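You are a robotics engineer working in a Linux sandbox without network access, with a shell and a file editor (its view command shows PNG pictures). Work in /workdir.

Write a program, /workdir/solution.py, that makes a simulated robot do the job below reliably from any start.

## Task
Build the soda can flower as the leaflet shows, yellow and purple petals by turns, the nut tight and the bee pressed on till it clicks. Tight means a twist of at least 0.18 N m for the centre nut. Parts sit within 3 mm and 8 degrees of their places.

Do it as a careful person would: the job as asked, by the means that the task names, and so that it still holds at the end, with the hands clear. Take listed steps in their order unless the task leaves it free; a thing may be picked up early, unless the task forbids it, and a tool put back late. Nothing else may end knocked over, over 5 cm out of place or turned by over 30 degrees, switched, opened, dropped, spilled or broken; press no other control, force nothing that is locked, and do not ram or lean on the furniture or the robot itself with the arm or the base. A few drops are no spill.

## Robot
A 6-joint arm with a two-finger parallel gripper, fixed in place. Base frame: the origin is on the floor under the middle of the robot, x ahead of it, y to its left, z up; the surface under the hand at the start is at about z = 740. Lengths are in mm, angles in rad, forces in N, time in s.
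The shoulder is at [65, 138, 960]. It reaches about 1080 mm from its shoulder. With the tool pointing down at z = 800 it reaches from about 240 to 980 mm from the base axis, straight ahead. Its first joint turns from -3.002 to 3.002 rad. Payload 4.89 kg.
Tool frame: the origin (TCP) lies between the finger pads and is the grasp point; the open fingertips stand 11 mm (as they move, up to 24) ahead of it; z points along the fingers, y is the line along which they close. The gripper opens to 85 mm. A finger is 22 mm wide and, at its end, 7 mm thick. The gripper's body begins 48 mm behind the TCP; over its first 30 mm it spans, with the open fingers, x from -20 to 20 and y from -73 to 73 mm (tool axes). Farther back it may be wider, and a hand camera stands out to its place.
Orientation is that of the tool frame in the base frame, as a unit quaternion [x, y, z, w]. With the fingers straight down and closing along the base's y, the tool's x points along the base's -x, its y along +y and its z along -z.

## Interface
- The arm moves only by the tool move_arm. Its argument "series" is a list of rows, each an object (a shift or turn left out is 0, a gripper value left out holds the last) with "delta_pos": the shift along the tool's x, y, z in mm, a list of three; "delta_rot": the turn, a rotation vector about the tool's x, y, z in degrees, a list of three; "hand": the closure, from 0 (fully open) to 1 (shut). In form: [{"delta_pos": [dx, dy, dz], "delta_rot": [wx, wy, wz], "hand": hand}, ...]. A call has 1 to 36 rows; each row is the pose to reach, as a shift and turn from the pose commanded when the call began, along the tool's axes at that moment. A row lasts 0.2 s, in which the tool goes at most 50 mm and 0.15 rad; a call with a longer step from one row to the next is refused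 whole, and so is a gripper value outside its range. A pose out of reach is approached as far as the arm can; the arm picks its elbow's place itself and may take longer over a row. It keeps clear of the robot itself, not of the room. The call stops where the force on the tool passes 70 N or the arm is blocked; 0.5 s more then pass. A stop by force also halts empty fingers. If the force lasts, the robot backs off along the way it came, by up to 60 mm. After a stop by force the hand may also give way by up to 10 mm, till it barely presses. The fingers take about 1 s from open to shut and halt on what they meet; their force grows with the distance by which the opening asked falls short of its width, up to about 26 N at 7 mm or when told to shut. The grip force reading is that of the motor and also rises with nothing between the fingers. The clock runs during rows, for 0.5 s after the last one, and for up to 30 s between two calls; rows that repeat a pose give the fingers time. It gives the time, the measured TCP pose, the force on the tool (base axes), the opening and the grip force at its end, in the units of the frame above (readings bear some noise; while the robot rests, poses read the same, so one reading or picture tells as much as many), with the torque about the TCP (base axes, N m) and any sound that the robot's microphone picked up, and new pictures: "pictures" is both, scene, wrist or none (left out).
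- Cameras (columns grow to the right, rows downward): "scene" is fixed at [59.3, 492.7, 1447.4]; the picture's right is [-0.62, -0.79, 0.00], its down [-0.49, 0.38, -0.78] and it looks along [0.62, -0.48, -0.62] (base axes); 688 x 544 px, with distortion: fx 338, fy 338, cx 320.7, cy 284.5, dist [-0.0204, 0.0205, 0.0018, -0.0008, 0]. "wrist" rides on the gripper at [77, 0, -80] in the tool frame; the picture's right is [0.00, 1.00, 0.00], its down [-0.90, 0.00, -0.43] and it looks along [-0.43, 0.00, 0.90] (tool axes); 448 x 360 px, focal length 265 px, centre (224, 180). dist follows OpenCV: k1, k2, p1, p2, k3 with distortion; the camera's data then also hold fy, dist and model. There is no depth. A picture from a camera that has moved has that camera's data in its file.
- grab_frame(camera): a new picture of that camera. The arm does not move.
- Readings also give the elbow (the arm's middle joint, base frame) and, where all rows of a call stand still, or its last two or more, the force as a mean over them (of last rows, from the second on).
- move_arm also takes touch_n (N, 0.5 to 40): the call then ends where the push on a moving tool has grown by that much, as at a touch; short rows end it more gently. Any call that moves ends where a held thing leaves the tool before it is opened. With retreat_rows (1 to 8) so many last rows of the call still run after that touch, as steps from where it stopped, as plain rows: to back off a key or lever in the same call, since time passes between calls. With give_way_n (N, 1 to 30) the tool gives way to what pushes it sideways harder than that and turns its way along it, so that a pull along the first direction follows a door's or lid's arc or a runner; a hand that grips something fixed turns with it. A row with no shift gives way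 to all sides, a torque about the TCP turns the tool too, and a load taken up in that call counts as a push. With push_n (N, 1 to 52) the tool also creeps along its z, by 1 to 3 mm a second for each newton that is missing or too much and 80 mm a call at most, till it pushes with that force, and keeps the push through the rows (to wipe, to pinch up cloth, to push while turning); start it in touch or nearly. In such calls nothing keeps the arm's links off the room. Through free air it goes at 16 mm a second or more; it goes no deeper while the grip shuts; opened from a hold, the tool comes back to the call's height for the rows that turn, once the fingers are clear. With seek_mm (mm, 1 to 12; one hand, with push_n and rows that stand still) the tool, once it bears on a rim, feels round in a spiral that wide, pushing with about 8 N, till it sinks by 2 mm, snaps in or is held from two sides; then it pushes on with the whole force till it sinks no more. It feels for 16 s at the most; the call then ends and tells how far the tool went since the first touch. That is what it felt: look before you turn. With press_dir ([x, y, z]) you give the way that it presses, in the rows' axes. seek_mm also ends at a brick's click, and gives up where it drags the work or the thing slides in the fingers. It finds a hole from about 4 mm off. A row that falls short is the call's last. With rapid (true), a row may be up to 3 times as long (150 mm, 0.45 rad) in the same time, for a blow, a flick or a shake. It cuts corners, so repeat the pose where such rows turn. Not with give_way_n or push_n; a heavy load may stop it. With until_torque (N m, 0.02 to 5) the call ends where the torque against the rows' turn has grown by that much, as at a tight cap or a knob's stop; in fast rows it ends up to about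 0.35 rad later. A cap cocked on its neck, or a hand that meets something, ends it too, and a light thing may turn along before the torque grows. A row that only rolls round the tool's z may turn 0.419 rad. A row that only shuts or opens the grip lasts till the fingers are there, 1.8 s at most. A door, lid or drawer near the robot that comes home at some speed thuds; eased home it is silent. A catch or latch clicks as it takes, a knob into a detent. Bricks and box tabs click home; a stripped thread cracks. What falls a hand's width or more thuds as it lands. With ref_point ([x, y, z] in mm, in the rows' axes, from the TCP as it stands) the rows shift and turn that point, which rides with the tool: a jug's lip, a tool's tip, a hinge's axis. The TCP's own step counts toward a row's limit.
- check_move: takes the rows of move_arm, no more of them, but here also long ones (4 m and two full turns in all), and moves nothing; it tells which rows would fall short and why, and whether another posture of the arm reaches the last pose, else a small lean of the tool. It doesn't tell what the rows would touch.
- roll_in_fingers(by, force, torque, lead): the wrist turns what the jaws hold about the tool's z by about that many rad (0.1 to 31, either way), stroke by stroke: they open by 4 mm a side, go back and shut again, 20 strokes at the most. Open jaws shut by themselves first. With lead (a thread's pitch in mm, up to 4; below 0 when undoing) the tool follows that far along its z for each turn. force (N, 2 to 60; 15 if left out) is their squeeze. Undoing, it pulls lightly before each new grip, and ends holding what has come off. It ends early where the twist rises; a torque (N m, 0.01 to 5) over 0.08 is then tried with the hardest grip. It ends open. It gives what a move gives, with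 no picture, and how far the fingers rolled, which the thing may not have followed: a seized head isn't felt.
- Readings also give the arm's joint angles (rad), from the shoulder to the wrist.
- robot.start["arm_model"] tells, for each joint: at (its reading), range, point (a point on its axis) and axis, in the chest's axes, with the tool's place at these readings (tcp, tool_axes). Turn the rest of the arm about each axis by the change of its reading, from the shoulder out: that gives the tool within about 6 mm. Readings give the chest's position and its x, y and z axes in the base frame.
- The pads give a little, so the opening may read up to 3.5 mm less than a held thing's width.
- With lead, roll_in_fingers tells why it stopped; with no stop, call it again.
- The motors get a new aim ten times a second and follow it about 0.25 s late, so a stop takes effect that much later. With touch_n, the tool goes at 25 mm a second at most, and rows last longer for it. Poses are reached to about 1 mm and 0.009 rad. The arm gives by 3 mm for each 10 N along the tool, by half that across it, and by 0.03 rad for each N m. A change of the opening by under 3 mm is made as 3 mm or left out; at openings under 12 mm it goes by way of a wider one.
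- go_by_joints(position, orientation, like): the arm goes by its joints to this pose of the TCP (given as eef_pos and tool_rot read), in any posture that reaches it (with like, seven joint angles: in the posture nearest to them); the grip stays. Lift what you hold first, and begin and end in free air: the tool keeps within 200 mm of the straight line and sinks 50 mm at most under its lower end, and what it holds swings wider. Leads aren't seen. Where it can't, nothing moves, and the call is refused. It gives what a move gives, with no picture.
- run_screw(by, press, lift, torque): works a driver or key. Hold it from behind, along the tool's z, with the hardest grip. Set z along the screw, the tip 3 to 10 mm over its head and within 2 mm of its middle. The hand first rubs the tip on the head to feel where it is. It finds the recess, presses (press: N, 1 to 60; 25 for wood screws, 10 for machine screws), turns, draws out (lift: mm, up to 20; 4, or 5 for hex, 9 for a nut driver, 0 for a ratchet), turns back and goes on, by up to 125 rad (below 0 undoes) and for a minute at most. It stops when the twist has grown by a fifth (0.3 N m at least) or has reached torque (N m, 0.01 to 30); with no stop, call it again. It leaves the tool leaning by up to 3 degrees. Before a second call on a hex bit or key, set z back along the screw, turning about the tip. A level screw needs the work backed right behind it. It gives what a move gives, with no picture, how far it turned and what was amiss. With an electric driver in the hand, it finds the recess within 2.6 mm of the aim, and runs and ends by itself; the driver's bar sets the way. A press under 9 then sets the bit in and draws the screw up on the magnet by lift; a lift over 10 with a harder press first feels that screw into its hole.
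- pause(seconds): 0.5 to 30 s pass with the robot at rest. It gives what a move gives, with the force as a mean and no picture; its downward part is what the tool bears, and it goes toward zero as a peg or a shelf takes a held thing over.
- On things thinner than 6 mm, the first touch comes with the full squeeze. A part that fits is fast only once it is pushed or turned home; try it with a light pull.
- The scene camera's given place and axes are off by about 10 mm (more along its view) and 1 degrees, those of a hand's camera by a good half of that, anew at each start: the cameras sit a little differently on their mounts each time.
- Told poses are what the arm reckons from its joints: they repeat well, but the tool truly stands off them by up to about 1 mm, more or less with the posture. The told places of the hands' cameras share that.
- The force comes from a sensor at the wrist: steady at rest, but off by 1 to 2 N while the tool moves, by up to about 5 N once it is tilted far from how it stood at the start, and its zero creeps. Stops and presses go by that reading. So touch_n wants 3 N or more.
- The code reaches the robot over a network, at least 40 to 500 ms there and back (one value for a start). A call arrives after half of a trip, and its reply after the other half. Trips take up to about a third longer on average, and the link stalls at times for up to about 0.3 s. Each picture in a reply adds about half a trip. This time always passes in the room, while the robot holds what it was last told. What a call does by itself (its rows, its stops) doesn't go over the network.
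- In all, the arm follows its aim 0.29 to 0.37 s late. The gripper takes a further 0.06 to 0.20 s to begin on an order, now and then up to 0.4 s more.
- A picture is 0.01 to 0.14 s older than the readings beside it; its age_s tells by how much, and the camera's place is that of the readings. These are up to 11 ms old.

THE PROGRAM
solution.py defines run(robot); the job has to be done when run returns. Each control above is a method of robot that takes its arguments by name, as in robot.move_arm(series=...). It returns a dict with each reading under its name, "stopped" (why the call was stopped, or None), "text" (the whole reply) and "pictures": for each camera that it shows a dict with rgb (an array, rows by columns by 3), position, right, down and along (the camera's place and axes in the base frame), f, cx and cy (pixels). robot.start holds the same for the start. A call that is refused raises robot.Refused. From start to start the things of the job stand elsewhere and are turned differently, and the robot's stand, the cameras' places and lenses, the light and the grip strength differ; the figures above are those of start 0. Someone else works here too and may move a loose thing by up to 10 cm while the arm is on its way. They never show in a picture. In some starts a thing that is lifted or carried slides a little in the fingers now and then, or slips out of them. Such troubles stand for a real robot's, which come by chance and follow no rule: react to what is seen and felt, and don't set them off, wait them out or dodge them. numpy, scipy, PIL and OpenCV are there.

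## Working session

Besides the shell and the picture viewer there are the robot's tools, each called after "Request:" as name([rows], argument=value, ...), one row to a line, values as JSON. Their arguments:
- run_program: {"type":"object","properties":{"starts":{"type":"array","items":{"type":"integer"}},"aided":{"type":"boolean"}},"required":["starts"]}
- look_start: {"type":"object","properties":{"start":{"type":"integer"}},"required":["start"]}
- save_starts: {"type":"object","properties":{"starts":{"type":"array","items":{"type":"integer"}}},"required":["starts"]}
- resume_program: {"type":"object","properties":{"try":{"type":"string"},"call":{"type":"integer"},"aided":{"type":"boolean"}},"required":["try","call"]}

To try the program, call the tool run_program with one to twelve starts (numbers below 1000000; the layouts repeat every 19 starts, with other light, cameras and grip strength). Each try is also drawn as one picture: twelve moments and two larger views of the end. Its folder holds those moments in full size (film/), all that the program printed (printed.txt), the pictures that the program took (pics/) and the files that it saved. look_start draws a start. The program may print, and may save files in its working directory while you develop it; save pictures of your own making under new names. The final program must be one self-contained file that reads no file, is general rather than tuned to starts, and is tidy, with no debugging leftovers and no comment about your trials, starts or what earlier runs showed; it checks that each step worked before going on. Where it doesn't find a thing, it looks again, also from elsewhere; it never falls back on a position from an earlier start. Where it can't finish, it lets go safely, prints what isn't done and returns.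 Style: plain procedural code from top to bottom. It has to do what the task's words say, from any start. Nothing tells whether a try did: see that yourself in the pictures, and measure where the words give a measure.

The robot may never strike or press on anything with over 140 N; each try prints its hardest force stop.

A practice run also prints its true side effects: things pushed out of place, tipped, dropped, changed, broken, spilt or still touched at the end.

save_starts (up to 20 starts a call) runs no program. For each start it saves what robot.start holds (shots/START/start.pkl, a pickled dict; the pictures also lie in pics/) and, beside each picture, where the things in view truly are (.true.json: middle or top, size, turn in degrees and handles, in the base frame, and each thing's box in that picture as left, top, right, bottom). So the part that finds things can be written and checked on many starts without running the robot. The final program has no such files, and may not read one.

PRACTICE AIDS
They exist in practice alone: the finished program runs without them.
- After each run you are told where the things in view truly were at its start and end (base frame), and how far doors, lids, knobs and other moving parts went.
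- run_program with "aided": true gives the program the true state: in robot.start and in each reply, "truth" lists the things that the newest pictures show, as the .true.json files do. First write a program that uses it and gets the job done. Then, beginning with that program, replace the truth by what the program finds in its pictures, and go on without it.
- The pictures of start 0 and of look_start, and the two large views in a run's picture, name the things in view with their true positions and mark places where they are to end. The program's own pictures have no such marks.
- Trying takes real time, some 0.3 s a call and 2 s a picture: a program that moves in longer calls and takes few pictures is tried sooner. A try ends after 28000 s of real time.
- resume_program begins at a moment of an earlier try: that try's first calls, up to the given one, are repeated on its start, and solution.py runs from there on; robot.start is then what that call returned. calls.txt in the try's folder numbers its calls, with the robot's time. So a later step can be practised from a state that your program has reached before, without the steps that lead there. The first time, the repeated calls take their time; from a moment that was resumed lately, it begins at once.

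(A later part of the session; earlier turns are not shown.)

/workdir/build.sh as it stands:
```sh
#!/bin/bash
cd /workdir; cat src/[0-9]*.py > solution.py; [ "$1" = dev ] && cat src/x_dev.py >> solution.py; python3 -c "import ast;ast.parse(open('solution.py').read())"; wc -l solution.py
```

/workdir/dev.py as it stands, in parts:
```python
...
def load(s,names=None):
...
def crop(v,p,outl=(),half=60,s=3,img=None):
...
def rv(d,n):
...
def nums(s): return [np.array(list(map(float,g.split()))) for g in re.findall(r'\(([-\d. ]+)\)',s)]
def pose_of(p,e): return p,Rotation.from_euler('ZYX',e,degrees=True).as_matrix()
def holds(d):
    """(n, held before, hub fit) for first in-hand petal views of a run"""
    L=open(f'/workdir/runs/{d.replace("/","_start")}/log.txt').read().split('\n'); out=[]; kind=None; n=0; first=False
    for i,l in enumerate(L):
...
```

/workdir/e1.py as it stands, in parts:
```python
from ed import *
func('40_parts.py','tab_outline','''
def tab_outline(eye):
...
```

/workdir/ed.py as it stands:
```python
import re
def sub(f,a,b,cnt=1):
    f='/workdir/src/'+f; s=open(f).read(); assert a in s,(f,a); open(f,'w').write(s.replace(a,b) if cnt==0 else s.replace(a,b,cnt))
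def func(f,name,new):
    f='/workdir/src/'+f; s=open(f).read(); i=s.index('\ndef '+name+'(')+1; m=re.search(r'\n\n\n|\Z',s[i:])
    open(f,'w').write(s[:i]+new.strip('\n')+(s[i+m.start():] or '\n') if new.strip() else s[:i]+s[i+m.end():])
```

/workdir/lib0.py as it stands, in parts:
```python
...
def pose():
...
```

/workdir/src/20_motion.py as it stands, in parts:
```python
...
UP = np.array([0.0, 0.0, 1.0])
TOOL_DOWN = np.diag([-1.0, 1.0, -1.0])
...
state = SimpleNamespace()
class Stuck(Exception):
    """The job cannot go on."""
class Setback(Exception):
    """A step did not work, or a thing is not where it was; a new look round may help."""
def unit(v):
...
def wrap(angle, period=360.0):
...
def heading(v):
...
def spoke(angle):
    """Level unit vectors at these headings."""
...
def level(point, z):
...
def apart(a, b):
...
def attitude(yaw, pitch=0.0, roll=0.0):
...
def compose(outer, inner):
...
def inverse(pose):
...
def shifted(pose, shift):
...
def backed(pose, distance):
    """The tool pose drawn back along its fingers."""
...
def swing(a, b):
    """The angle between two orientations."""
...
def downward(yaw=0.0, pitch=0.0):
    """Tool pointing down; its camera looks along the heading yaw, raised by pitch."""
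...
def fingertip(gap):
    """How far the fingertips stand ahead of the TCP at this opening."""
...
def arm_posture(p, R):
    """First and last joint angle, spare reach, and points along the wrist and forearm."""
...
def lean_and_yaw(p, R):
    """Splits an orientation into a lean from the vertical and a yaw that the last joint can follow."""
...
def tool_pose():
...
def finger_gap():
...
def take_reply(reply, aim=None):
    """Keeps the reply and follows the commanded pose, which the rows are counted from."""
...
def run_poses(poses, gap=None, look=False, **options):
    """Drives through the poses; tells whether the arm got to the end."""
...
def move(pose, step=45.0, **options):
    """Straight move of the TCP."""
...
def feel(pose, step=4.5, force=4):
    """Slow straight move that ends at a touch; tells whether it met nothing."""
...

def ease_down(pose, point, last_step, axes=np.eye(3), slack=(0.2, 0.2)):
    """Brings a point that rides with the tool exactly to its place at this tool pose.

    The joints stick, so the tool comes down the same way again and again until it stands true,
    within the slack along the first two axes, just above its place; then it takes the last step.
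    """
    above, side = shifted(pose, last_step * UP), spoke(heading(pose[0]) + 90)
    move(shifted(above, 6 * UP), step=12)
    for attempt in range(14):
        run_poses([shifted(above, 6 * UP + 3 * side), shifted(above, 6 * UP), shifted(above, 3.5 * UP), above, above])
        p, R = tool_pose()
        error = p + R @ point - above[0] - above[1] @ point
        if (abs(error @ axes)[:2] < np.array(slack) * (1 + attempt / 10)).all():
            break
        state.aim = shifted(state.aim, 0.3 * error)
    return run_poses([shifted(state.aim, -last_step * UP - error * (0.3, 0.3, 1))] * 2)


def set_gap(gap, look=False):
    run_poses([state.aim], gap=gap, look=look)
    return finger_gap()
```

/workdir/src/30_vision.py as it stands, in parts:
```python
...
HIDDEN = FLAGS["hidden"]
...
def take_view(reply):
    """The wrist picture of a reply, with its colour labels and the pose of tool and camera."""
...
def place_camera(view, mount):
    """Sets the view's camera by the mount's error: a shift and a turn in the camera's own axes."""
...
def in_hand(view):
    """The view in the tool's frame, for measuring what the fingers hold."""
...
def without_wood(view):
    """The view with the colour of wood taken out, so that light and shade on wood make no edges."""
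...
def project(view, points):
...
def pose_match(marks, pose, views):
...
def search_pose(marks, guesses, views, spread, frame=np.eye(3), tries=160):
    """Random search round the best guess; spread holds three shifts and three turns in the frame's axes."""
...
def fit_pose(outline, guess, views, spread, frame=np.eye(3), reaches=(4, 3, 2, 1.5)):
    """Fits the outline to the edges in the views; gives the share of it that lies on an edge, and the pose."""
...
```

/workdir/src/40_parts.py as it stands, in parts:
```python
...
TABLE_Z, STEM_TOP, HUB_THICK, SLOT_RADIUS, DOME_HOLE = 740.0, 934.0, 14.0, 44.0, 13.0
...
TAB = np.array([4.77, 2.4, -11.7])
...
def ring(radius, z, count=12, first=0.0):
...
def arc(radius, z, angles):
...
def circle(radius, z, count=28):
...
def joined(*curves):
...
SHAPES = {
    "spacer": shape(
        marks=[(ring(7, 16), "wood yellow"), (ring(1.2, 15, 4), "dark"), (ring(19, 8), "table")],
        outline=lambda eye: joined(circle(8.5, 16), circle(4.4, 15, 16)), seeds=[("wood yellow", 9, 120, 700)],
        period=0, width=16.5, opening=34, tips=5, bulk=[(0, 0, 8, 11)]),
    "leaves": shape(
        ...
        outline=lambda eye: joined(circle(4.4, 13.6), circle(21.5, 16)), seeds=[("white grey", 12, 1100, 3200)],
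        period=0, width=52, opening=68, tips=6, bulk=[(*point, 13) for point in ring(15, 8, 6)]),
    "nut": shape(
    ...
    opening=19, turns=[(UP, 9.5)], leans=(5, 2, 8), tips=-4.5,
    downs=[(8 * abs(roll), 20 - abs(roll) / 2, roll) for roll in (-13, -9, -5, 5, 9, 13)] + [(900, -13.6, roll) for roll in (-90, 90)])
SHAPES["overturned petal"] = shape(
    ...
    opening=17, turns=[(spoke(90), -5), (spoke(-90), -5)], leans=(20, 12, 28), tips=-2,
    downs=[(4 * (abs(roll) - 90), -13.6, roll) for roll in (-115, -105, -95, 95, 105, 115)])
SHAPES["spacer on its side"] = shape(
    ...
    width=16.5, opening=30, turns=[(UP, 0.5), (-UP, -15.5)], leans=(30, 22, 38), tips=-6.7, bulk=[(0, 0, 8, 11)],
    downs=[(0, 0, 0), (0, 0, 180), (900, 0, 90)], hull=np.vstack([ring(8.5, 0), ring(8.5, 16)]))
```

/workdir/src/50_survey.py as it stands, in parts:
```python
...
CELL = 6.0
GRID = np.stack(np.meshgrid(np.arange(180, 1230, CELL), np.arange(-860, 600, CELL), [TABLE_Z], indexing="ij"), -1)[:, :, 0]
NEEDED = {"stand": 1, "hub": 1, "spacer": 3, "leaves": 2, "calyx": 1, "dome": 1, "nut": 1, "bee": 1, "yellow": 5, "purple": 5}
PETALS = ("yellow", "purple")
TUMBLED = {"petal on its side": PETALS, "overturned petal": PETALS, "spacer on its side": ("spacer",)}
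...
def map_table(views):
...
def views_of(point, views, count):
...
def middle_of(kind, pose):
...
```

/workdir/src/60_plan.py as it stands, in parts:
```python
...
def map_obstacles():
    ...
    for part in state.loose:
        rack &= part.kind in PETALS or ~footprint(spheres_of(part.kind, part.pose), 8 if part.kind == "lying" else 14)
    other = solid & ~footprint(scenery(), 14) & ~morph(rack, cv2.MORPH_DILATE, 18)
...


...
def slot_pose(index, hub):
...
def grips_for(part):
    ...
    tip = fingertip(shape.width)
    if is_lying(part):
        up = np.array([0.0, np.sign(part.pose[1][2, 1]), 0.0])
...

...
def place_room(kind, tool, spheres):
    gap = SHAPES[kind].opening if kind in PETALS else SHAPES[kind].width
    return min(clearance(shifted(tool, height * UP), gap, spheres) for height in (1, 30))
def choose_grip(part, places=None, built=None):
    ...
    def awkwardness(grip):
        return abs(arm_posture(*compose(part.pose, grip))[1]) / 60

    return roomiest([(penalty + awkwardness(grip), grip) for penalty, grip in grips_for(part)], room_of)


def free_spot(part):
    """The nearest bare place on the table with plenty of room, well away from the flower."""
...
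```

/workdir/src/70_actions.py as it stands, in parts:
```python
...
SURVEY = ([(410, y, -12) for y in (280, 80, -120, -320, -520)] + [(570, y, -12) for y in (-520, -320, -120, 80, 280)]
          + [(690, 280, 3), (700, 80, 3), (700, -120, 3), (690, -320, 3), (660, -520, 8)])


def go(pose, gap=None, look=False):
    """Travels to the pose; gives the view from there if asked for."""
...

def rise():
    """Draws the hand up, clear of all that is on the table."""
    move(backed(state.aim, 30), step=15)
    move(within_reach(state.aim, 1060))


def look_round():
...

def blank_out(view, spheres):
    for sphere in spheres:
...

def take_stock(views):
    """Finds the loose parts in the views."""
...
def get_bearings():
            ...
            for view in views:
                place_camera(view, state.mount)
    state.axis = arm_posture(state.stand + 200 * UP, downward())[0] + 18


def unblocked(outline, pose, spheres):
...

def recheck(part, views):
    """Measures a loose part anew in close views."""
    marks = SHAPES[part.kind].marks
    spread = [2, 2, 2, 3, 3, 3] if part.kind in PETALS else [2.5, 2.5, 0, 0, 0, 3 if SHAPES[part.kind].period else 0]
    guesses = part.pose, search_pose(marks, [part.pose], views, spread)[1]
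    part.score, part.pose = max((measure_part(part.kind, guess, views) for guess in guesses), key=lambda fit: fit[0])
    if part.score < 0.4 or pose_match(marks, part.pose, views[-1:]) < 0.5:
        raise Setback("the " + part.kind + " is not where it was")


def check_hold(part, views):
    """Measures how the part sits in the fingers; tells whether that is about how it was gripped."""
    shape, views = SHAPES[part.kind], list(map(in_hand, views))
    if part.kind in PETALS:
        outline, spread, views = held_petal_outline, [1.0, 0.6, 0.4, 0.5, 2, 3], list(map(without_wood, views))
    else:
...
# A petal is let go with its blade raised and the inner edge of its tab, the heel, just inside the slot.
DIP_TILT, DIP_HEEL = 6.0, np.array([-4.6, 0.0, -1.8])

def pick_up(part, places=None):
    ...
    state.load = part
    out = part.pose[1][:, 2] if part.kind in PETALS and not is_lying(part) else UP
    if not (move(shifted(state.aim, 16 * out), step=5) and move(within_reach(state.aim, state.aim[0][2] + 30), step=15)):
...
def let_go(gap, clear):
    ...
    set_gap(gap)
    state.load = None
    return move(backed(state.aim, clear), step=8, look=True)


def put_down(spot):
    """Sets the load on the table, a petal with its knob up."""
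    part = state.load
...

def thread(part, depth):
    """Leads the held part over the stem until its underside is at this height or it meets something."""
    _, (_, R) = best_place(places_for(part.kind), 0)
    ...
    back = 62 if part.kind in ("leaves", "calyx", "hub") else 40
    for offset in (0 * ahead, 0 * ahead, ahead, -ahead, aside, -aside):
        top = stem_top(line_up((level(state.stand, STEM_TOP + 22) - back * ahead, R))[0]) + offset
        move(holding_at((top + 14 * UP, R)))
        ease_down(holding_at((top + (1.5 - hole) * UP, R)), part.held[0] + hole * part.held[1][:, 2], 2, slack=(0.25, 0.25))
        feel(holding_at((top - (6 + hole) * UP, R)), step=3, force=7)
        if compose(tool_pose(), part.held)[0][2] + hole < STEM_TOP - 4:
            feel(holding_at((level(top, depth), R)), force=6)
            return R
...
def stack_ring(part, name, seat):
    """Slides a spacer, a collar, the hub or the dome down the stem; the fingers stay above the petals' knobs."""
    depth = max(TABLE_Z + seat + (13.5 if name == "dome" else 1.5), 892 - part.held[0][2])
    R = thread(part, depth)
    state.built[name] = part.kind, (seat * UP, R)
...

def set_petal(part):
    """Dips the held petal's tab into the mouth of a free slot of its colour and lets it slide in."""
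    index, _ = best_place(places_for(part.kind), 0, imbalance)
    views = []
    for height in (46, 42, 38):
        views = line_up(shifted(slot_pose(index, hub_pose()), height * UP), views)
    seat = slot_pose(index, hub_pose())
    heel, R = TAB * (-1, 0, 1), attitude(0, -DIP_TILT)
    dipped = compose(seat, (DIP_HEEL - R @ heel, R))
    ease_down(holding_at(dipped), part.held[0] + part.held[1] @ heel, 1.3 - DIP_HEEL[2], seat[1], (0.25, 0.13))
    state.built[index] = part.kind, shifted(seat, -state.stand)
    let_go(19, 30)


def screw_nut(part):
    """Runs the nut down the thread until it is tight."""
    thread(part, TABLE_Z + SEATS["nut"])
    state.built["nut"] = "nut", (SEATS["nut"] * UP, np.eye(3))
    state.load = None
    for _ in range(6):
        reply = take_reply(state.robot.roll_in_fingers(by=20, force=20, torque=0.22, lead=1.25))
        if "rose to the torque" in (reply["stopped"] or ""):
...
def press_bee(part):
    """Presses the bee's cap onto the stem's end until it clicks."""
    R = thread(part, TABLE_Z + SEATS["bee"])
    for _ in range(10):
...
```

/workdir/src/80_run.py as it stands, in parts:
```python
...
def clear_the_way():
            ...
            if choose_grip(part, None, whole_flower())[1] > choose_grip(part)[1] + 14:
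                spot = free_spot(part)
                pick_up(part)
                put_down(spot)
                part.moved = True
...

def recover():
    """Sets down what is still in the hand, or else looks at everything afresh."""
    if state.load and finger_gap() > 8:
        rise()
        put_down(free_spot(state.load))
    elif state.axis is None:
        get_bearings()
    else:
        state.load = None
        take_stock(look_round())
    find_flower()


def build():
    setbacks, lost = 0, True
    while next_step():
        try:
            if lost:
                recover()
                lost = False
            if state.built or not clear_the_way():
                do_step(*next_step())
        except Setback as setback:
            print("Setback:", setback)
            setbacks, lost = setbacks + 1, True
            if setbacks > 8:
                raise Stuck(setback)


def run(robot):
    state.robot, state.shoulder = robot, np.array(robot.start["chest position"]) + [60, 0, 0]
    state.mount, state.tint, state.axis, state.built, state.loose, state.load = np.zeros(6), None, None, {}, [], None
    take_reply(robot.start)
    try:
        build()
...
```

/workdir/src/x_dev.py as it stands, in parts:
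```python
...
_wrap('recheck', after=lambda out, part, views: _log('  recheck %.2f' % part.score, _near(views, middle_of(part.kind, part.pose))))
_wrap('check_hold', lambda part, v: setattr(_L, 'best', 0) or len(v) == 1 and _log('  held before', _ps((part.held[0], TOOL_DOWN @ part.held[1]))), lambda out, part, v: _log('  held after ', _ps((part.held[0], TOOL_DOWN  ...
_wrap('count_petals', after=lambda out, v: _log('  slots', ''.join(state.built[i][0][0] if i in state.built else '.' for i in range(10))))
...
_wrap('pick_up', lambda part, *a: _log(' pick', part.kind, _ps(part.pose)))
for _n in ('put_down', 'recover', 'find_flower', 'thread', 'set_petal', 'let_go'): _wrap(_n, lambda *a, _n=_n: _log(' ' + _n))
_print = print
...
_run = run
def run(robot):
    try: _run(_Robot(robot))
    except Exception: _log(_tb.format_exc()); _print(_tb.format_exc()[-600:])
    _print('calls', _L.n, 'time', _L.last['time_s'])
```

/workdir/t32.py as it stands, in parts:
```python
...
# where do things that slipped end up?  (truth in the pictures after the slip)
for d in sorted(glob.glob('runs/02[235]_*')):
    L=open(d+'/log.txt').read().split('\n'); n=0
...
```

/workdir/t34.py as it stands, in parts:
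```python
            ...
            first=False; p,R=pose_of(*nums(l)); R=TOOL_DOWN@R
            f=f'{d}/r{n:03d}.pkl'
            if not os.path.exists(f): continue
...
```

```bash
cd /workdir && cat > t36.py <<'E'
from dev import *
F=pickle.load(open('found.pkl','rb'))
ims=[];lab=[]
for s in map(int,sys.argv[1:]):
    t=time.time(); V=load(s); state.mount=F[s][0]
    for v in V: place_camera(v,state.mount)
    map_table(V); T=ld(f'data/{s}/T.pkl')
    known=[p for k in NEEDED for p in F[s][1][k][:NEEDED[k]] if p.score>0.55]
    print(s,[(x['centre'],x['yaw']) for x in T if 'petal' in x['name'] and x['tilt']>60],end=' ')
    for k in TUMBLED:
        P=[p for p in find_parts(k,V,0.15) if all(apart(p.pose[0],q.pose[0])>20 for q in known)]
        print('|',*['%d'%(100*p.score) for p in P[:3]],end=' ')
        if P and k=='petal on its side' and s in(9,11,14,18):
            print((P[0].pose[0]+P[0].pose[1]@[31.5,0,2.5]).round(),round(heading(P[0].pose[1][:,0])),end=' ')
            for v in views_of(P[0].pose[0],V,4): ims.append(crop(v,middle_of('yellow',P[0].pose),[(SHAPES[k].outline,P[0].pose)],half=40,s=2.5)); lab.append(str(s))
    print(round(time.time()-t,1))
if ims: sheet(ims,8,'v/a.png',1,False,lab)
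E
python3 t36.py 9 11 14 18 0 1 5 7 & python3 t36.py 2 3 4 6 8 10 12 13 > /tmp/o2; wait; cat /tmp/o2
```

```text
9 [([537.0, 210.0, 754.0], -94.0)] | 44 22 21 [533. 210. 756.] -101 | 39 18 | 40 35 35 4.2
11 [([690.0, 266.0, 754.0], 180.0)] | 65 21 18 [689. 260. 754.] -169 | 25 16 | 39 20 17 3.7
14 [([588.0, 363.0, 754.0], -49.0)] | 37 25 21 [577. 354. 753.] -76 | 40 38 32 | 40 27 21 3.4
18 [([783.0, 372.0, 754.0], 137.0)] | 43 25 24 [782. 372. 754.] 137 | 45 44 40 | 40 34 34 3.7
0 [] | 22 17 17 | 47 41 32 | 54 45 23 3.9
1 [] | 23 21 20 | 38 35 34 | 39 16 15 3.7
5 [] | 25 19 18 | 31 29 23 | 50 40 36 4.4
7 [] | 24 23 18 | 36 23 | 42 16 4.1
2 [] | 24 23 18 | 28 27 26 | 26 25 19 3.7
3 [] | 29 26 25 | 32 22 | 35 24 15 3.1
4 [] | 24 20 18 | 15 | 50 50 19 3.5
6 [] | 31 22 20 | 16 | 58 40 19 3.7
8 [] | 18 16 16 | 15 | 35 26 20 3.7
10 [] | 38 34 31 | 41 33 27 | 46 32 4.5
12 [] | 28 28 26 | 38 38 35 | 33 27 26 4.0
13 [] | 32 27 24 | 30 30 17 | 53 32 29 4.9
```

View /workdir/v/a.png

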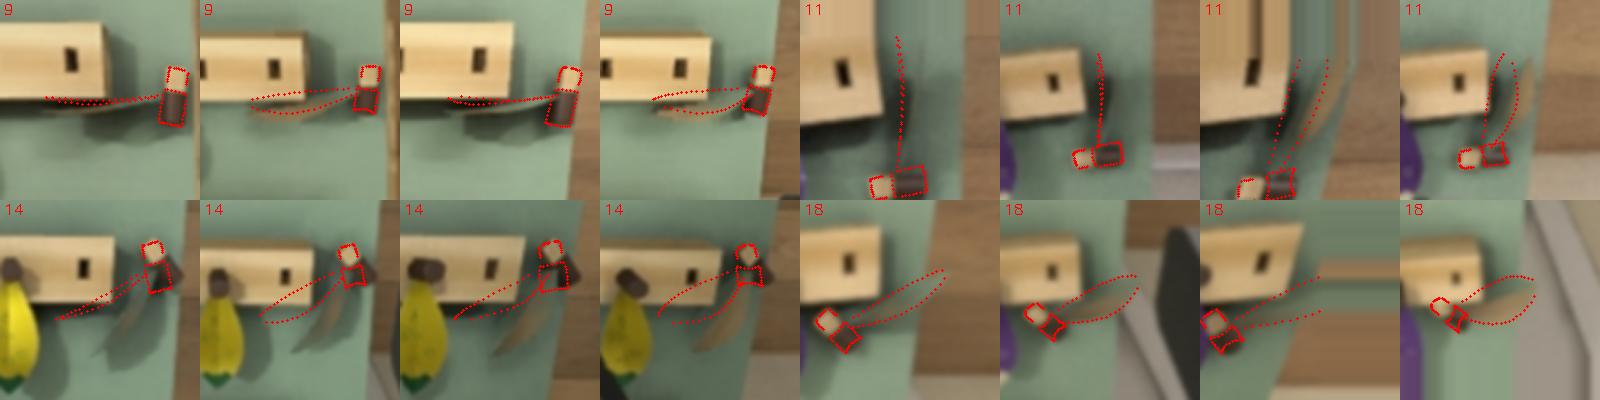

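```bash
cd /workdir && cat > e2.py <<'E'
from ed import *
func('20_motion.py','ease_down','''
def ease_down(pose, point, last_step, axes=np.eye(3), slack=(0.2, 0.2)):
    """Brings a point that rides with the tool exactly to its place at this tool pose; gives how far off it ends.

    The joints stick, so the tool comes down the same way again and again until it stands true,
    within the slack along the first two axes, just above its place; then it takes the last step.
    """
    def offset():
        return compose(tool_pose(), (point, axes))[0] - compose(pose, (point, axes))[0]

    above, side = shifted(pose, last_step * UP), spoke(heading(pose[0]) + 90)
    move(shifted(above, 6 * UP), step=12)
    for attempt in range(14):
        run_poses([shifted(above, 6 * UP + 3 * side), shifted(above, 6 * UP), shifted(above, 3.5 * UP), above, above])
        error = offset() - last_step * UP
        if (abs(error @ axes)[:2] < np.array(slack) * (1 + attempt / 10)).all():
            break
        state.aim = shifted(state.aim, 0.3 * error)
    run_poses([shifted(pose, -0.3 * level(error, 0))] * 2)
    return offset()
''')

# ---- plan
sub('60_plan.py','''8 if part.kind == "lying" else 14''','''8 if part.kind in TUMBLED else 14''')
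s=open('src/60_plan.py').read()
i,j=s.index('    if is_lying(part):'),s.index('    if part.kind in PETALS:\n        yaws')
open('src/60_plan.py','w').write(s[:i]+s[j:])
func('60_plan.py','is_lying','''
def turning_grips(part):
    """Like grips_for, for a tumbled part; the camera has to be on the side that comes up."""
    shape, grips = SHAPES[part.kind], []
    for back, edge in shape.turns:
        up = unit(part.pose[1][2] - (part.pose[1][2] @ back) * back)
        for rank, lean in enumerate(np.radians(shape.leans)):
            z, wide = -np.cos(lean) * up - np.sin(lean) * back, np.cos(lean) * back - np.sin(lean) * up
            point = edge * back + (shape.tips + 22 * np.sin(lean)) * up + 11 * wide
            grips += [(3 * rank + 40 * (1 - s), (point - fingertip(shape.width) * z, np.column_stack([s * wide, np.cross(z, s * wide), z])))
                      for s in (-1, 1)]
    return grips
''')
sub('60_plan.py','''        return abs(arm_posture(*compose(part.pose, grip))[1]) / 60

    return roomiest([(penalty + awkwardness(grip), grip) for penalty, grip in grips_for(part)], room_of)''',
'''        p, R = compose(part.pose, grip)
        failures = sum(np.linalg.norm(p - tried[0]) < 15 and swing(R, tried[1]) < 18 for tried in state.failed)
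        return abs(arm_posture(p, R)[1]) / 60 + 15 * failures

    grips = turning_grips(part) if part.kind in TUMBLED else grips_for(part)
    return roomiest([(penalty + awkwardness(grip), grip) for penalty, grip in grips], room_of)''')
sub('60_plan.py','SHAPES[kind].opening if kind in PETALS else SHAPES[kind].width','SHAPES[kind].opening if kind in (*PETALS, *TUMBLED) else SHAPES[kind].width')
func('60_plan.py','free_spot','''
def free_spots():
    """Bare places on the table, each with a penalty for being far off, cramped or near the flower."""
    bare = state.table.bare & ~footprint(scenery(), 0)
    room = cv2.distanceTransform(np.pad(bare, 1).astype(np.uint8), cv2.DIST_L2, 5)[1:-1, 1:-1] * CELL
    excess = (np.maximum(0, 105 - room) + np.maximum(0, 290 - np.linalg.norm(GRID - state.stand, axis=2))
              + np.maximum(0, abs(np.hypot(GRID[..., 0], GRID[..., 1]) - 600) - 200))
    cost = np.where(room > 45, np.linalg.norm(GRID - state.aim[0], axis=2) / 25 + excess / 2, np.inf)[::7, ::7].ravel()
    return [(cost[index], GRID[::7, ::7].reshape(-1, 3)[index]) for index in np.argsort(cost)[:50] if cost[index] < np.inf]


def resting_place(part):
    """The best pose in which to set the held part on the table, such that it is easy to take again."""
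    shape, spots, spheres, options = SHAPES[part.kind], free_spots(), scenery(), []
    tips = np.array([(x, s * (shape.opening / 2 + 7), fingertip(shape.width)) for x in (-11, 11) for s in (-1, 1)])
    hull = np.vstack([shape.hull, (tips - part.held[0]) @ part.held[1]])
    for penalty, pitch, roll in shape.downs:
        for yaw in range(0, 360, 20):
            R = attitude(yaw, pitch, roll)
            facing = heading(R[:, 0] if abs(R[2, 2]) > 0.7 else -R[:, 2])
            foot = level(-R @ (shape.hull.mean(0)), 1 - (hull @ R[2]).min())
            if (R @ part.held[1].T)[2, 2] < -0.1:
                options += [(penalty + cost + abs(wrap(facing - heading(spot))) / 20, (spot + foot, R)) for cost, spot in spots]
    return roomiest(options, lambda pose: place_room(part.kind, compose(pose, inverse(part.held)), spheres))[0]
''')
sub('40_parts.py','[(8 * abs(roll), 20 - abs(roll) / 2, roll) for roll in (-13, -9, -5, 5, 9, 13)] + [(900, -13.6, roll) for roll in (-90, 90)]',
 '[(3 * abs(roll), 20 - abs(roll) / 2, roll) for roll in (-13, -9, -5, 5, 9, 13)] + [(200, -13.6, roll) for roll in (-90, 90)]')
sub('40_parts.py','(4 * (abs(roll) - 90), -13.6, roll)','(abs(roll) - 90, -13.6, roll)')
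sub('40_parts.py','(900, 0, 90)]','(200, 0, 90)]')
sub('40_parts.py','width=52, opening=68, tips=6,','width=52, opening=68, tips=3,')

# ---- actions
func('70_actions.py','rise','''
def rise():
    """Draws the hand back and up, clear of all that is on the table."""
    move(backed(state.aim, 30), step=15)
    travel(within_reach((state.aim[0], downward(lean_and_yaw(*state.aim)[1])), 1060))
''')
func('70_actions.py','take_stock','''
def missing(kinds):
    """How many parts of these kinds are neither built in nor known to lie on the table."""
    return sum(map(still_needed, kinds)) - sum(part.kind in kinds or TUMBLED.get(part.kind) == kinds for part in state.loose)


def take_stock(views):
    """Finds the loose parts in the views."""
    for view in views:
        blank_out(view)
    state.loose = [part for kind in NEEDED if kind != "stand" and still_needed(kind) > 0
                   for part in find_parts(kind, views, 0.55)[:still_needed(kind)]]


def find_tumbled(views):
    """Looks closely at whatever may be a missing part that has fallen over."""
    likely = [part for kind in TUMBLED if missing(TUMBLED[kind]) > 0 for part in find_parts(kind, views, 0.2)]
    for part in sorted(likely, key=lambda part: -part.score + 0.2 * (part.kind == "overturned petal"))[:10]:
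        middle = middle_of(part.kind, part.pose)
        known = [point for other in state.loose for point in (other.pose[0], middle_of(other.kind, other.pose))]
        if missing(TUMBLED[part.kind]) > 0 and all(apart(middle, point) > 16 for point in known):
            close = [blank_out(view) for side in (-35, 35)
                     for view in look_from(middle, UP + 0.8 * spoke(heading(part.pose[1][:, 2]) + side), 170)]
            if close:
                part.score, part.pose = measure_part(part.kind, search_part(part.kind, middle, close)[1], close)
                state.loose += [part] * int(part.score > 0.5)


def complete_stock(views):
    """Searches for the parts that the views did not show: fallen over, at the table's edges or under the flower."""
    find_tumbled(views)
    if any(missing(kinds) > 0 for kinds in [PETALS] + [(kind,) for kind in NEEDED if kind not in (*PETALS, "stand")]):
        sights = [(np.array([x, y, TABLE_Z]), UP + lean * spoke(heading((x, y))), 370) for x, y, lean in EDGES]
        sights += [(state.stand + 90 * spoke(side), UP + 0.9 * spoke(side), 290) for side in range(30, 360, 60)]
        views = views + [view for sight in sights for view in look_from(*sight)]
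        take_stock(views)
        find_tumbled(views)
''')
func('70_actions.py','blank_out','''
def blank_out(view):
    """Marks as hidden what the flower covers in the view."""
    for sphere in flower_spheres():
        depth = (sphere[:3] - view.eye) @ view.axes[:, 2]
        if depth > 40:
            middle = [int(v) for v in project(view, sphere[:3])]
            cv2.circle(view.labels, middle, int(view.f * (sphere[3] + 5) / depth), HIDDEN, -1)
    return view
''')
sub('70_actions.py','''(660, -520, 8)])
''','''(660, -520, 8)])
EDGES = ([(270, y, 0.1) for y in (320, 110, -100, -310, -520)] + [(480, -700, -0.3), (760, -680, -0.7)]
         + [(1000, y, -0.7) for y in (-420, -120, 180)] + [(760, 420, -0.4), (480, 420, -0.2)])
''')
sub('70_actions.py','''                place_camera(view, state.mount)
    state.axis''','''                place_camera(view, state.mount)
    complete_stock(views)
    map_obstacles()
    state.axis''')
func('70_actions.py','recheck','''
def recheck(part, views):
    """Measures a loose part anew in close views."""
    marks = SHAPES[part.kind].marks
    guesses = part.pose, search_pose(marks, [part.pose], views, spread_of(part.kind, 2.3, 3))[1]
    part.score, part.pose = max((measure_part(part.kind, guess, views) for guess in guesses), key=lambda fit: fit[0])
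    if part.score < (0.3 if part.kind in TUMBLED else 0.4) or pose_match(marks, part.pose, views[-1:]) < 0.5:
        raise Setback("the " + part.kind + " is not where it was")
''')
func('70_actions.py','check_hold','''
def check_hold(part, view):
    """Measures how the part sits in the fingers, unless an earlier view showed that better and it has not slid since."""
    shape, view = SHAPES[part.kind], in_hand(view)
    if part.kind in PETALS:
        outline, spread, view = held_petal_outline, [1.0, 0.6, 0.4, 0.5, 2, 3], without_wood(view)
    else:
        outline, spread = shape.outline, [1.5, 0.3, 0.7, 0.3, 1.5, 3 if shape.period else 0.01]
    (p, R), fits = part.gripped, []
    for slide in (0, 2.5, 4.5, 6.5):
        for yaw in (0, -5, 5, -10, 10) if shape.period and part.kind != "bee" else (0,):
            share, pose = fit_pose(outline, (p + slide * UP, R @ attitude(yaw)), [view], spread)
            fits.append((share - 0.005 * abs(yaw) - 0.08 * (slide > 0) - 0.06 * (pose[0][0] - p[0]) ** 2, share, pose))
    _, share, pose = max(fits, key=lambda fit: fit[0])
    if share > part.clearness or share > 0.6 and np.linalg.norm(pose[0] - part.held[0]) > 1.2:
        part.held, part.clearness = pose, share
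''')
func('70_actions.py','pick_up','''
def grip_pose(part, places):
    grip, _ = choose_grip(part, places)
    if grip is None:
        raise Setback("the " + part.kind + " cannot be gripped where it lies")
    return grip


def pick_up(part, places=None):
    """Looks closely at the part, grips it and lifts it."""
    shape, views = SHAPES[part.kind], []
    grip = grip_pose(part, places)
    if shape.play or part.kind in TUMBLED:
        side = part.pose[1][:, 1] * np.sign((state.aim[0] - part.pose[0]) @ part.pose[1][:, 1])
        side = spoke(heading(part.pose[1][:, 2]) + 35) if part.kind in TUMBLED else side
        views += look_from(middle_of(part.kind, part.pose), UP + 0.8 * side, 170)
    tool = compose(part.pose, grip)
    wide = 60 if shape.play and clearance(backed(tool, 60), 60, scenery(part)) > 0 else shape.opening
    views.append(go(backed(tool, 60), wide, look=True))
    recheck(part, views)
    grip = grip_pose(part, places)
    go(backed(compose(part.pose, grip), 60), shape.opening)
    state.failed.append(compose(part.pose, grip))
    if not move(backed(compose(part.pose, grip), 22), step=20, look=True):
        raise Setback("the hand met something over the " + part.kind)
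    recheck(part, views + [take_view(state.reply)])
    tool = compose(part.pose, grip)
    if not feel(tool) and np.linalg.norm(tool_pose()[0] - tool[0]) > 2:
        raise Setback("the fingers met something at the " + part.kind)
    gap = set_gap(48 if part.kind == "dome" else 0)
    if abs(gap - shape.width) > 2.5:
        set_gap(shape.opening)
        raise Setback("the fingers missed the " + part.kind)
    state.failed.pop()
    p, R = compose(inverse(tool_pose()), part.pose)
    part.held = part.gripped = p - [0, p[1] - inverse(grip)[0][1], 0], R
    part.clearness = 0.3
    state.loose.remove(part)
    state.load = part
    out = part.pose[1][:, 2] if part.kind in PETALS else UP
    if not (move(shifted(state.aim, 16 * out), step=5) and move(within_reach(state.aim, state.aim[0][2] + 30), step=15)):
        raise Setback("the " + part.kind + " did not come along")
''')
func('70_actions.py','put_down','''
def put_down():
    """Sets the load on the table, the right way up if the hand can hold it so."""
    part = state.load
    pose = resting_place(part)
    if pose is None:
        raise Stuck("there is no room to set the " + part.kind + " down")
    go(holding_at(shifted(pose, 40 * UP)))
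    move(holding_at(shifted(pose, 14 * UP)), step=15)
    feel(holding_at(pose), step=3)
    let_go(SHAPES[part.kind].opening, 40)
    part.pose = shifted(pose, -UP)
    state.loose.append(part)
''')
func('70_actions.py','line_up','''
def show_load(pose):
    """Holds the load at this pose and measures how it sits in the fingers; gives the view."""
    part = state.load
    go(holding_at(pose))
    run_poses([state.aim], look=True)
    if abs(finger_gap() - SHAPES[part.kind].width) > 2.5:
        raise Setback("the " + part.kind + " has slipped in the fingers")
    view = take_view(state.reply)
    check_hold(part, view)
    return view


def line_up(pose, earlier=()):
    """Holds the load at this pose and measures it and the flower, in this view and the earlier ones."""
    views = [*earlier, show_load(pose)]
    if not track_flower(views):
        raise Setback("the flower is not where it was")
    return views
''')
sub('70_actions.py','''def thread(part, depth):
    """Leads the held part over the stem until its underside is at this height or it meets something."""''','''def thread(part, seat, lowest=892.0):
    """Leads the held part down the stem until it is at its seat, the TCP is at its lowest or it meets something."""''')
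sub('70_actions.py','''            feel(holding_at((level(top, depth), R)), force=6)''','''            feel(holding_at((level(top, max(TABLE_Z + seat, lowest - part.held[0][2])), R)), force=6)''')
sub('70_actions.py','''    depth = max(TABLE_Z + seat + (13.5 if name == "dome" else 1.5), 892 - part.held[0][2])
    R = thread(part, depth)''','''    R = thread(part, seat + 1.5, 933.5 if name == "dome" else 892)''')
sub('70_actions.py','thread(part, TABLE_Z + SEATS["nut"])','thread(part, SEATS["nut"])')
sub('70_actions.py','thread(part, TABLE_Z + SEATS["bee"])','thread(part, SEATS["bee"])')
sub('70_actions.py','''    state.load = None
    for _ in range(6):''','''    state.load = None
    slide = part.held[0][2] - part.gripped[0][2]
    if slide > 1.5:
        set_gap(36)
        feel(backed(state.aim, -slide), step=2)
    for _ in range(6):''')
func('70_actions.py','set_petal','''
def set_petal(part):
    """Dips the held petal's tab into the mouth of a free slot of its colour and lets it slide in."""
    index, seat = best_place(places_for(part.kind), 0, imbalance)
    views = line_up(shifted(seat, 46 * UP))
    for shift in ring(55, 75, 4, 36 * index + 45):
        if part.clearness < 0.6 and place_room(part.kind, holding_at(shifted(seat, shift)), scenery()) > 5:
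            show_load(shifted(seat, shift))
    for height in (42, 38):
        views = line_up(shifted(slot_pose(index, hub_pose()), height * UP), views)
    if part.clearness < 0.4 or np.linalg.norm(part.held[0] - part.gripped[0]) > 1.3:
        raise Setback("the " + part.kind + " petal has slid in the fingers")
    seat = slot_pose(index, hub_pose())
    heel, R = TAB * (-1, 0, 1), attitude(0, -DIP_TILT)
    dipped = holding_at(compose(seat, (DIP_HEEL - R @ heel, R)))
    for _ in range(3):
        if ease_down(dipped, part.held[0] + part.held[1] @ heel, 1.6 - DIP_HEEL[2], seat[1], (0.25, 0.13))[2] < -DIP_HEEL[2] - 0.55:
            break
    state.built[index] = part.kind, shifted(seat, -state.stand)
    let_go(19, 30)
''')
sub('70_actions.py','np.array([-4.6, 0.0, -1.8])','np.array([-4.6, 0.0, -1.2])')

# ---- run
sub('80_run.py','''                spot = free_spot(part)
                pick_up(part)
                put_down(spot)''','''                pick_up(part)
                put_down()''')
func('80_run.py','recover','''
def recover():
    """Sets down what is still in the hand and looks at everything afresh."""
    if state.load and finger_gap() > 8:
        rise()
        put_down()
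    state.load = None
    if state.axis is None:
        get_bearings()
    else:
        views = look_round()
        take_stock(views)
        complete_stock(views)
    find_flower()
''')
func('80_run.py','build','''
def build():
    surveys, lost = 0, True
    while next_step():
        try:
            if lost:
                surveys += 1
                recover()
            tumbled = [part for part in state.loose if part.kind in TUMBLED and choose_grip(part)[0]]
            lost = bool(tumbled)
            if tumbled and surveys < 20:
                pick_up(tumbled[0])
                put_down()
            elif state.built or not clear_the_way():
                do_step(*next_step())
        except Setback as setback:
            print("Setback:", setback)
            lost, state.setbacks = True, state.setbacks + [(len(state.built), str(setback))]
            if surveys > 24 or state.setbacks.count(state.setbacks[-1]) > 3:
                raise Stuck(setback)
''')
func('80_run.py','run','''
def run(robot):
    state.robot, state.shoulder = robot, np.array(robot.start["chest position"]) + [60, 0, 0]
    state.mount, state.tint, state.axis, state.stand, state.obstacles = np.zeros(6), None, None, 0 * UP, cKDTree([0 * UP])
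    state.built, state.loose, state.load, state.failed, state.setbacks = {}, [], None, [], []
    take_reply(robot.start)
    try:
        build()
        print("The flower is built.")
    except Stuck as trouble:
        print("Not done from the", next_step()[1], "on:", trouble)
    try:
        if state.load and finger_gap() > 8:
            rise()
            put_down()
        rise()
    except (Stuck, Setback) as trouble:
        print("The hand is not clear:", trouble)
''')
s=open('src/x_dev.py').read()
i=s.index("_wrap('check_hold', lambda"); j=s.index('\n',i)
s=s[:i]+"""_wrap('check_hold', lambda part, v: setattr(_L, 'best', 0) or part.clearness == 0.3 and _log('  held before', _ps((part.gripped[0], TOOL_DOWN @ part.gripped[1]))), lambda out, part, v: _log('  held after ', _ps((part.held[0], TOOL_DOWN @ part.held[1])), '%.2f %.2f' % (_L.best, part.clearness)))
_wrap('measure_part', after=lambda out, kind, pose, views: kind in TUMBLED and not getattr(_L, 'quiet', 0) and _log('  measure', kind, '%.2f' % out[0], _ps(out[1])))
_wrap('resting_place', after=lambda out, part: _log('  resting', out and _ps(out)))"""+s[j:]
s=s.replace("('put_down', 'recover',","('find_tumbled', 'put_down', 'recover',")
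open('src/x_dev.py','w').write(s)
E
python3 e2.py && ./build.sh dev && cat > t37.py <<'E'
from dev import *
import os
rows={}
for d in sorted(glob.glob(sys.argv[1])):
    try: L=open(d+'/log.txt').read().split('\n')
    except: continue
    n=0;kind=None;first=False
    for l in L:
        if l.startswith(' pick'): kind=l.split()[1]; first=True
        if l.startswith('    #'): n=int(l.split()[0][1:])
        if l.startswith('  held before') and first:
            first=False; p,R=pose_of(*nums(l)); R=TOOL_DOWN@R
            if not os.path.exists(f'{d}/r{n:03d}.pkl'): continue
            part=SimpleNamespace(kind=kind,gripped=(p,R),held=(p,R),clearness=0.)
            check_hold(part,rv(d[5:].replace('_start','/'),n))
            rows.setdefault('petal' if kind in PETALS else kind,[]).append((d[5:],n,part.held[0]-p,part.clearness,Rotation.from_matrix(R.T@part.held[1]).as_rotvec(degrees=True)))
for k,v in rows.items():
    res=np.array([x[2] for x in v]); sh=np.array([x[3] for x in v])
    print(k,len(v),'med',np.median(res,0).round(2),'mad',(1.48*np.median(abs(res-np.median(res,0)),0)).round(2),'share',np.percentile(sh,[2,10,50,90]).round(2),'rot',np.percentile(abs(np.array([x[4] for x in v])),90,axis=0).round(1))
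    for x in v:
        if np.linalg.norm(x[2])>(1.0 if k=='petal' else 1.8): print('   ',x[0],x[1],x[2].round(1),'%.2f'%x[3],x[4].round(1))
E
python3 t37.py 'runs/022_*' > /tmp/o1 & python3 t37.py 'runs/02[35]_*'; wait; cat /tmp/o1
```

```text
1675 solution.py
spacer 48 med [-0.04  0.01  0.13] mad [0.29 0.05 0.08] share [0.58 0.65 0.73 0.81] rot [0.6 0.6 0. ]
    023_start29 106 [-0.4 -0.1  2.5] 0.71 [0.5 0.2 0. ]
leaves 32 med [0.08 0.06 0.19] mad [0.18 0.11 0.16] share [0.75 0.77 0.82 0.87] rot [0.  0.3 0.3]
calyx 15 med [-0.31  0.02  0.31] mad [0.15 0.06 0.04] share [0.72 0.74 0.84 0.89] rot [0.5 0.7 4.1]
hub 18 med [-0.03  0.1  -0.03] mad [0.27 0.08 0.28] share [0.88 0.89 0.92 0.94] rot [0.2 0.2 8.3]
    023_start34 151 [0.1 0.2 6.5] 0.92 [-0.   0.  -7.5]
    023_start36 149 [-0.2  0.2  4.9] 0.93 [-0.1 -0.1  4.6]
petal 143 med [-0.16  0.02 -0.  ] mad [0.21 0.14 0.03] share [0.18 0.27 0.46 0.91] rot [0.  1.  5.7]
    023_start22 346 [0.8 0.2 4.5] 0.61 [-0.1  0.   3.3]
    023_start24 268 [0.4 0.1 6.6] 0.36 [-0.   1.3  0.8]
    023_start26 305 [-0.4  0.   6.5] 0.18 [ 0.  -0.2  0. ]
    023_start26 340 [0.2 0.  4.5] 0.31 [ 0.  -0.7 -4.5]
    023_start29 257 [ 0.  -0.   4.5] 0.24 [ 0.  -0.1 -5.5]
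    023_start29 314 [-0.  -0.1  4.5] 0.34 [-0.   0.4  5.9]
    023_start31 267 [-0.2  0.   6.5] 0.19 [ 0.  0. -0.]
    023_start31 282 [-0.  -0.1  6.5] 0.27 [ 0.   0.1 -1.6]
    023_start44 323 [-0.2  0.1  2.5] 0.58 [-0.  -0.  -9.1]
    025_start46 320 [ 0.2 -0.   6.5] 0.42 [ 0.   0.1 -0.4]
    025_start46 354 [0.6 0.1 2.6] 0.61 [ 0.  -0.   5.3]
dome 9 med [-0.03 -0.01  0.56] mad [0.28 0.09 0.09] share [0.66 0.68 0.79 0.83] rot [1.4 1.2 0. ]
nut 9 med [0.04 0.03 0.04] mad [0.28 0.08 0.11] share [0.63 0.65 0.82 0.93] rot [0.2 0.4 0. ]
bee 10 med [-0.05 -0.02  0.02] mad [0.48 0.06 0.09] share [0.49 0.5  0.58 0.67] rot [0.1 0.6 2.2]
    023_start31 386 [-0.7  0.1  2.3] 0.56 [ 0.1 -0.1 -0.6]
spacer 34 med [-0.08 -0.02  0.11] mad [0.29 0.08 0.07] share [0.51 0.56 0.73 0.81] rot [0.6 0.7 0. ]
    022_start10 104 [-0.4  0.1  2.5] 0.73 [ 0.6  0.4 -0. ]
    022_start4 43 [-1.5 -0.1  2.3] 0.79 [0.6 0.7 0. ]
    022_start6 75 [0.9 0.  6.6] 0.48 [-0.2 -0.2  0. ]
leaves 23 med [ 0.2  -0.01  0.23] mad [0.24 0.07 0.17] share [0.75 0.8  0.83 0.89] rot [0.  0.4 0.2]
calyx 10 med [-0.32 -0.03  0.23] mad [0.17 0.05 0.1 ] share [0.62 0.69 0.78 0.88] rot [0.6 0.5 5. ]
hub 18 med [-0.03  0.   -0.07] mad [0.18 0.07 0.14] share [0.87 0.88 0.91 0.96] rot [0.2 0.1 8.2]
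    022_start3 173 [-0.2 -0.1  3.8] 0.92 [-0.3 -0.4  1.4]
petal 90 med [-0.16 -0.05  0.  ] mad [0.2  0.11 0.04] share [0.19 0.24 0.41 0.6 ] rot [0.  1.1 3.7]
    022_start1 241 [-0.2 -0.   2.5] 0.61 [ 0.  -0.3  1. ]
    022_start12 271 [ 0.2 -0.1  6.5] 0.47 [ 0.   0.3 10.3]
    022_start13 281 [-0.5 -0.1  4.5] 0.26 [ 0.   0.8 -2. ]
    022_start13 318 [-0.3  0.   4.5] 0.23 [-0.  -0.1  4.9]
    022_start3 346 [-0.1 -0.   4.5] 0.22 [-0.  -0.2  4.5]
    022_start4 275 [-0.3  0.1  6.5] 0.36 [  0.   -0.1 -10.3]
dome 9 med [-0.2  -0.04  0.51] mad [0.16 0.11 0.18] share [0.66 0.71 0.75 0.82] rot [1.3 1.1 0. ]
nut 10 med [-0.09 -0.   -0.06] mad [0.33 0.05 0.05] share [0.75 0.79 0.93 0.95] rot [0.3 0.4 0. ]
bee 6 med [-0.13 -0.04 -0.04] mad [0.41 0.04 0.09] share [0.52 0.52 0.63 0.69] rot [0.  0.2 0.7]
```

```bash
cd /workdir && cat > t38.py <<'E'
from dev import *
ims=[]
for d,n in [('022/4',43),('022/10',104),('023/29',106),('022/6',75),('023/31',386)]:
    L=open(f'runs/{d.replace("/","_start")}/log.txt').read().split('\n')
    i=[i for i,l in enumerate(L) if l.startswith('    #%d '%n)][0]
    p,R=pose_of(*nums(L[i+1])); R=TOOL_DOWN@R; v=in_hand(rv(d,n)); k='bee' if n==386 else 'spacer'
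    print(d,p,end=' ')
    for slide in (0,2.5,4.5,6.5):
        sh,po=fit_pose(SHAPES[k].outline,(p+slide*UP,R),[v],[1.5,.3,.7,.3,1.5,.01]); print('%.2f'%sh,(po[0]-p).round(1),end=' ')
        if slide==0: ims.append(crop(v,p-[0,0,8],[(SHAPES[k].outline,(p,R))],half=40,s=4))
    print([t['centre'] for t in v.truth if np.linalg.norm(np.array(t['centre'])-v.p)<50],v.p)
sheet(ims,5,'v/a.png',1,False)
E
python3 t38.py
```

```text
022/4 [-0.2  0.  29. ] 0.55 [-0.  -0.1  0.1] 0.79 [-1.5 -0.1  2.3] 0.42 [0.7 0.  4.6] 0.36 [-0.7 -0.   6.4] [[727.0, -164.0, 964.0]] [ 726.7 -163.4  985.2]
022/10 [ 0.4  0.  28.9] 0.57 [1.  0.1 0.3] 0.73 [-0.4  0.1  2.5] 0.75 [-1.7  0.2  4.3] 0.38 [0.  0.  6.5] [[889.0, -135.0, 965.0]] [ 891.1 -135.8  986.4]
023/29 [ 0.2  0.  28.8] 0.65 [ 1.2 -0.   0.4] 0.71 [-0.4 -0.1  2.5] 0.74 [-1.8 -0.1  4.2] 0.41 [0.1 0.  6.6] [[887.0, -133.0, 963.0]] [ 889.2 -133.5  983.6]
022/6 [ 0.1  0.  29.4] 0.32 [-0.2  0.  -0. ] 0.39 [-0.3 -0.   2.4] 0.39 [1.5 0.1 4.8] 0.48 [0.9 0.  6.6] [[681.0, -204.0, 965.0]] [ 679.6 -203.3  984.8]
023/31 [-0.1  0.  33.8] 0.55 [0.6 0.1 0.1] 0.53 [-0.7  0.1  2.3] 0.44 [-1.4  0.1  4.3] 0.34 [-0.7 -0.   6.4] [] [761.5  -3.7 989.1]
```

View /workdir/v/a.png

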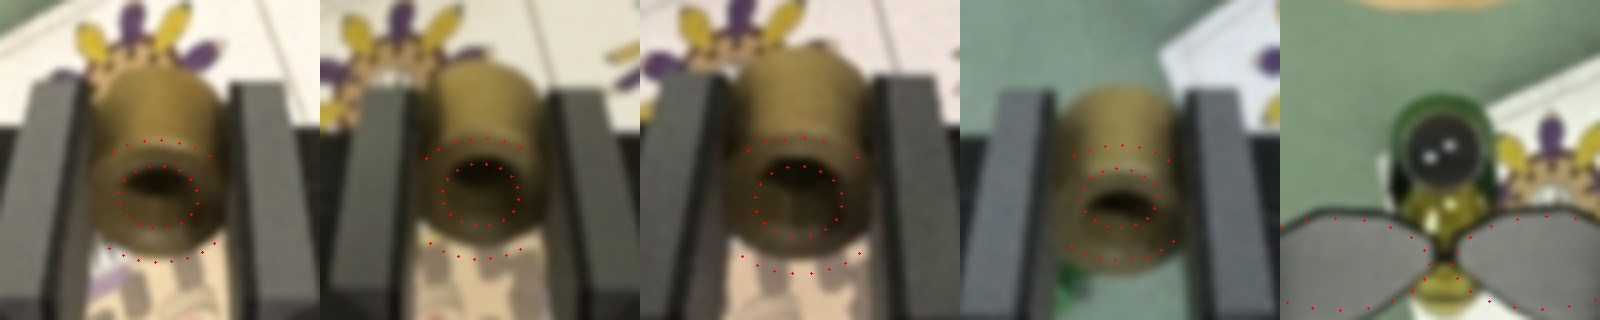

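```bash
cd /workdir && cat > t39.py <<'E'
from dev import *
import os
O={'old':SHAPES['spacer'].outline,
 'rim':lambda eye: joined(circle(8.5,16),arc(8.5,0,heading(eye)+np.linspace(-70,70,13))),
 'sil':lambda eye: joined(arc(8.4,16,heading(-eye)+np.linspace(-70,70,13)),arc(8.4,0,heading(eye)+np.linspace(-70,70,13)),arc(4.4,15.3,heading(eye)+np.linspace(-60,60,7)))}
res={k:[] for k in O}
for d in sorted(glob.glob('runs/02[235]_*')):
    L=open(d+'/log.txt').read().split('\n'); n=0;kind=None;first=False
    for l in L:
        if l.startswith(' pick'): kind=l.split()[1]; first=True
        if l.startswith('    #'): n=int(l.split()[0][1:])
        if l.startswith('  held before') and first and kind=='spacer':
            first=False; p,R=pose_of(*nums(l)); R=TOOL_DOWN@R; v=rv(d[5:].replace('_start','/'),n)
            for k in O:
                SHAPES['spacer'].outline=O[k]
                out=[]
                for sl in (0,-3,-5):
                    part=SimpleNamespace(kind=kind,gripped=(p+sl*UP,R),held=(p,R),clearness=0.)
                    check_hold(part,v); out+=[*(part.held[0]-p)[[0,2]],part.clearness]
                res[k].append(out)
for k,r in res.items():
    r=np.array(r); print(k,'share',np.percentile(r[:,2],[5,50]).round(2),'x',r[:,0].mean().round(2),r[:,0].std().round(2),'false slides',(r[:,1]>1.5).sum(),'of',len(r),'| true 3: missed',(abs(r[:,4])>1.5).sum(),'| true 5: missed',(abs(r[:,7])>1.5).sum())
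E
python3 t39.py
```

```text
old share [0.56 0.73] x -0.04 0.4 false slides 4 of 82 | true 3: missed 12 | true 5: missed 13
rim share [0.54 0.68] x -0.51 0.58 false slides 10 of 82 | true 3: missed 53 | true 5: missed 49
sil share [0.75 0.93] x -0.34 0.49 false slides 4 of 82 | true 3: missed 24 | true 5: missed 24
```

```bash
cd /workdir && python3 - <<'E'
from ed import *
sub('70_actions.py','(0 * ahead, 0 * ahead, ahead, -ahead, aside, -aside)','(0 * ahead, 1.2 * ahead, -1.2 * ahead, aside, -aside, 2.4 * ahead, -2.4 * ahead)')
E
./build.sh dev; cat >> solution.py <<'E'
def do_step(*a): raise Stuck('test over')
def clear_the_way(): return False
E
```

```text
1675 solution.py
```

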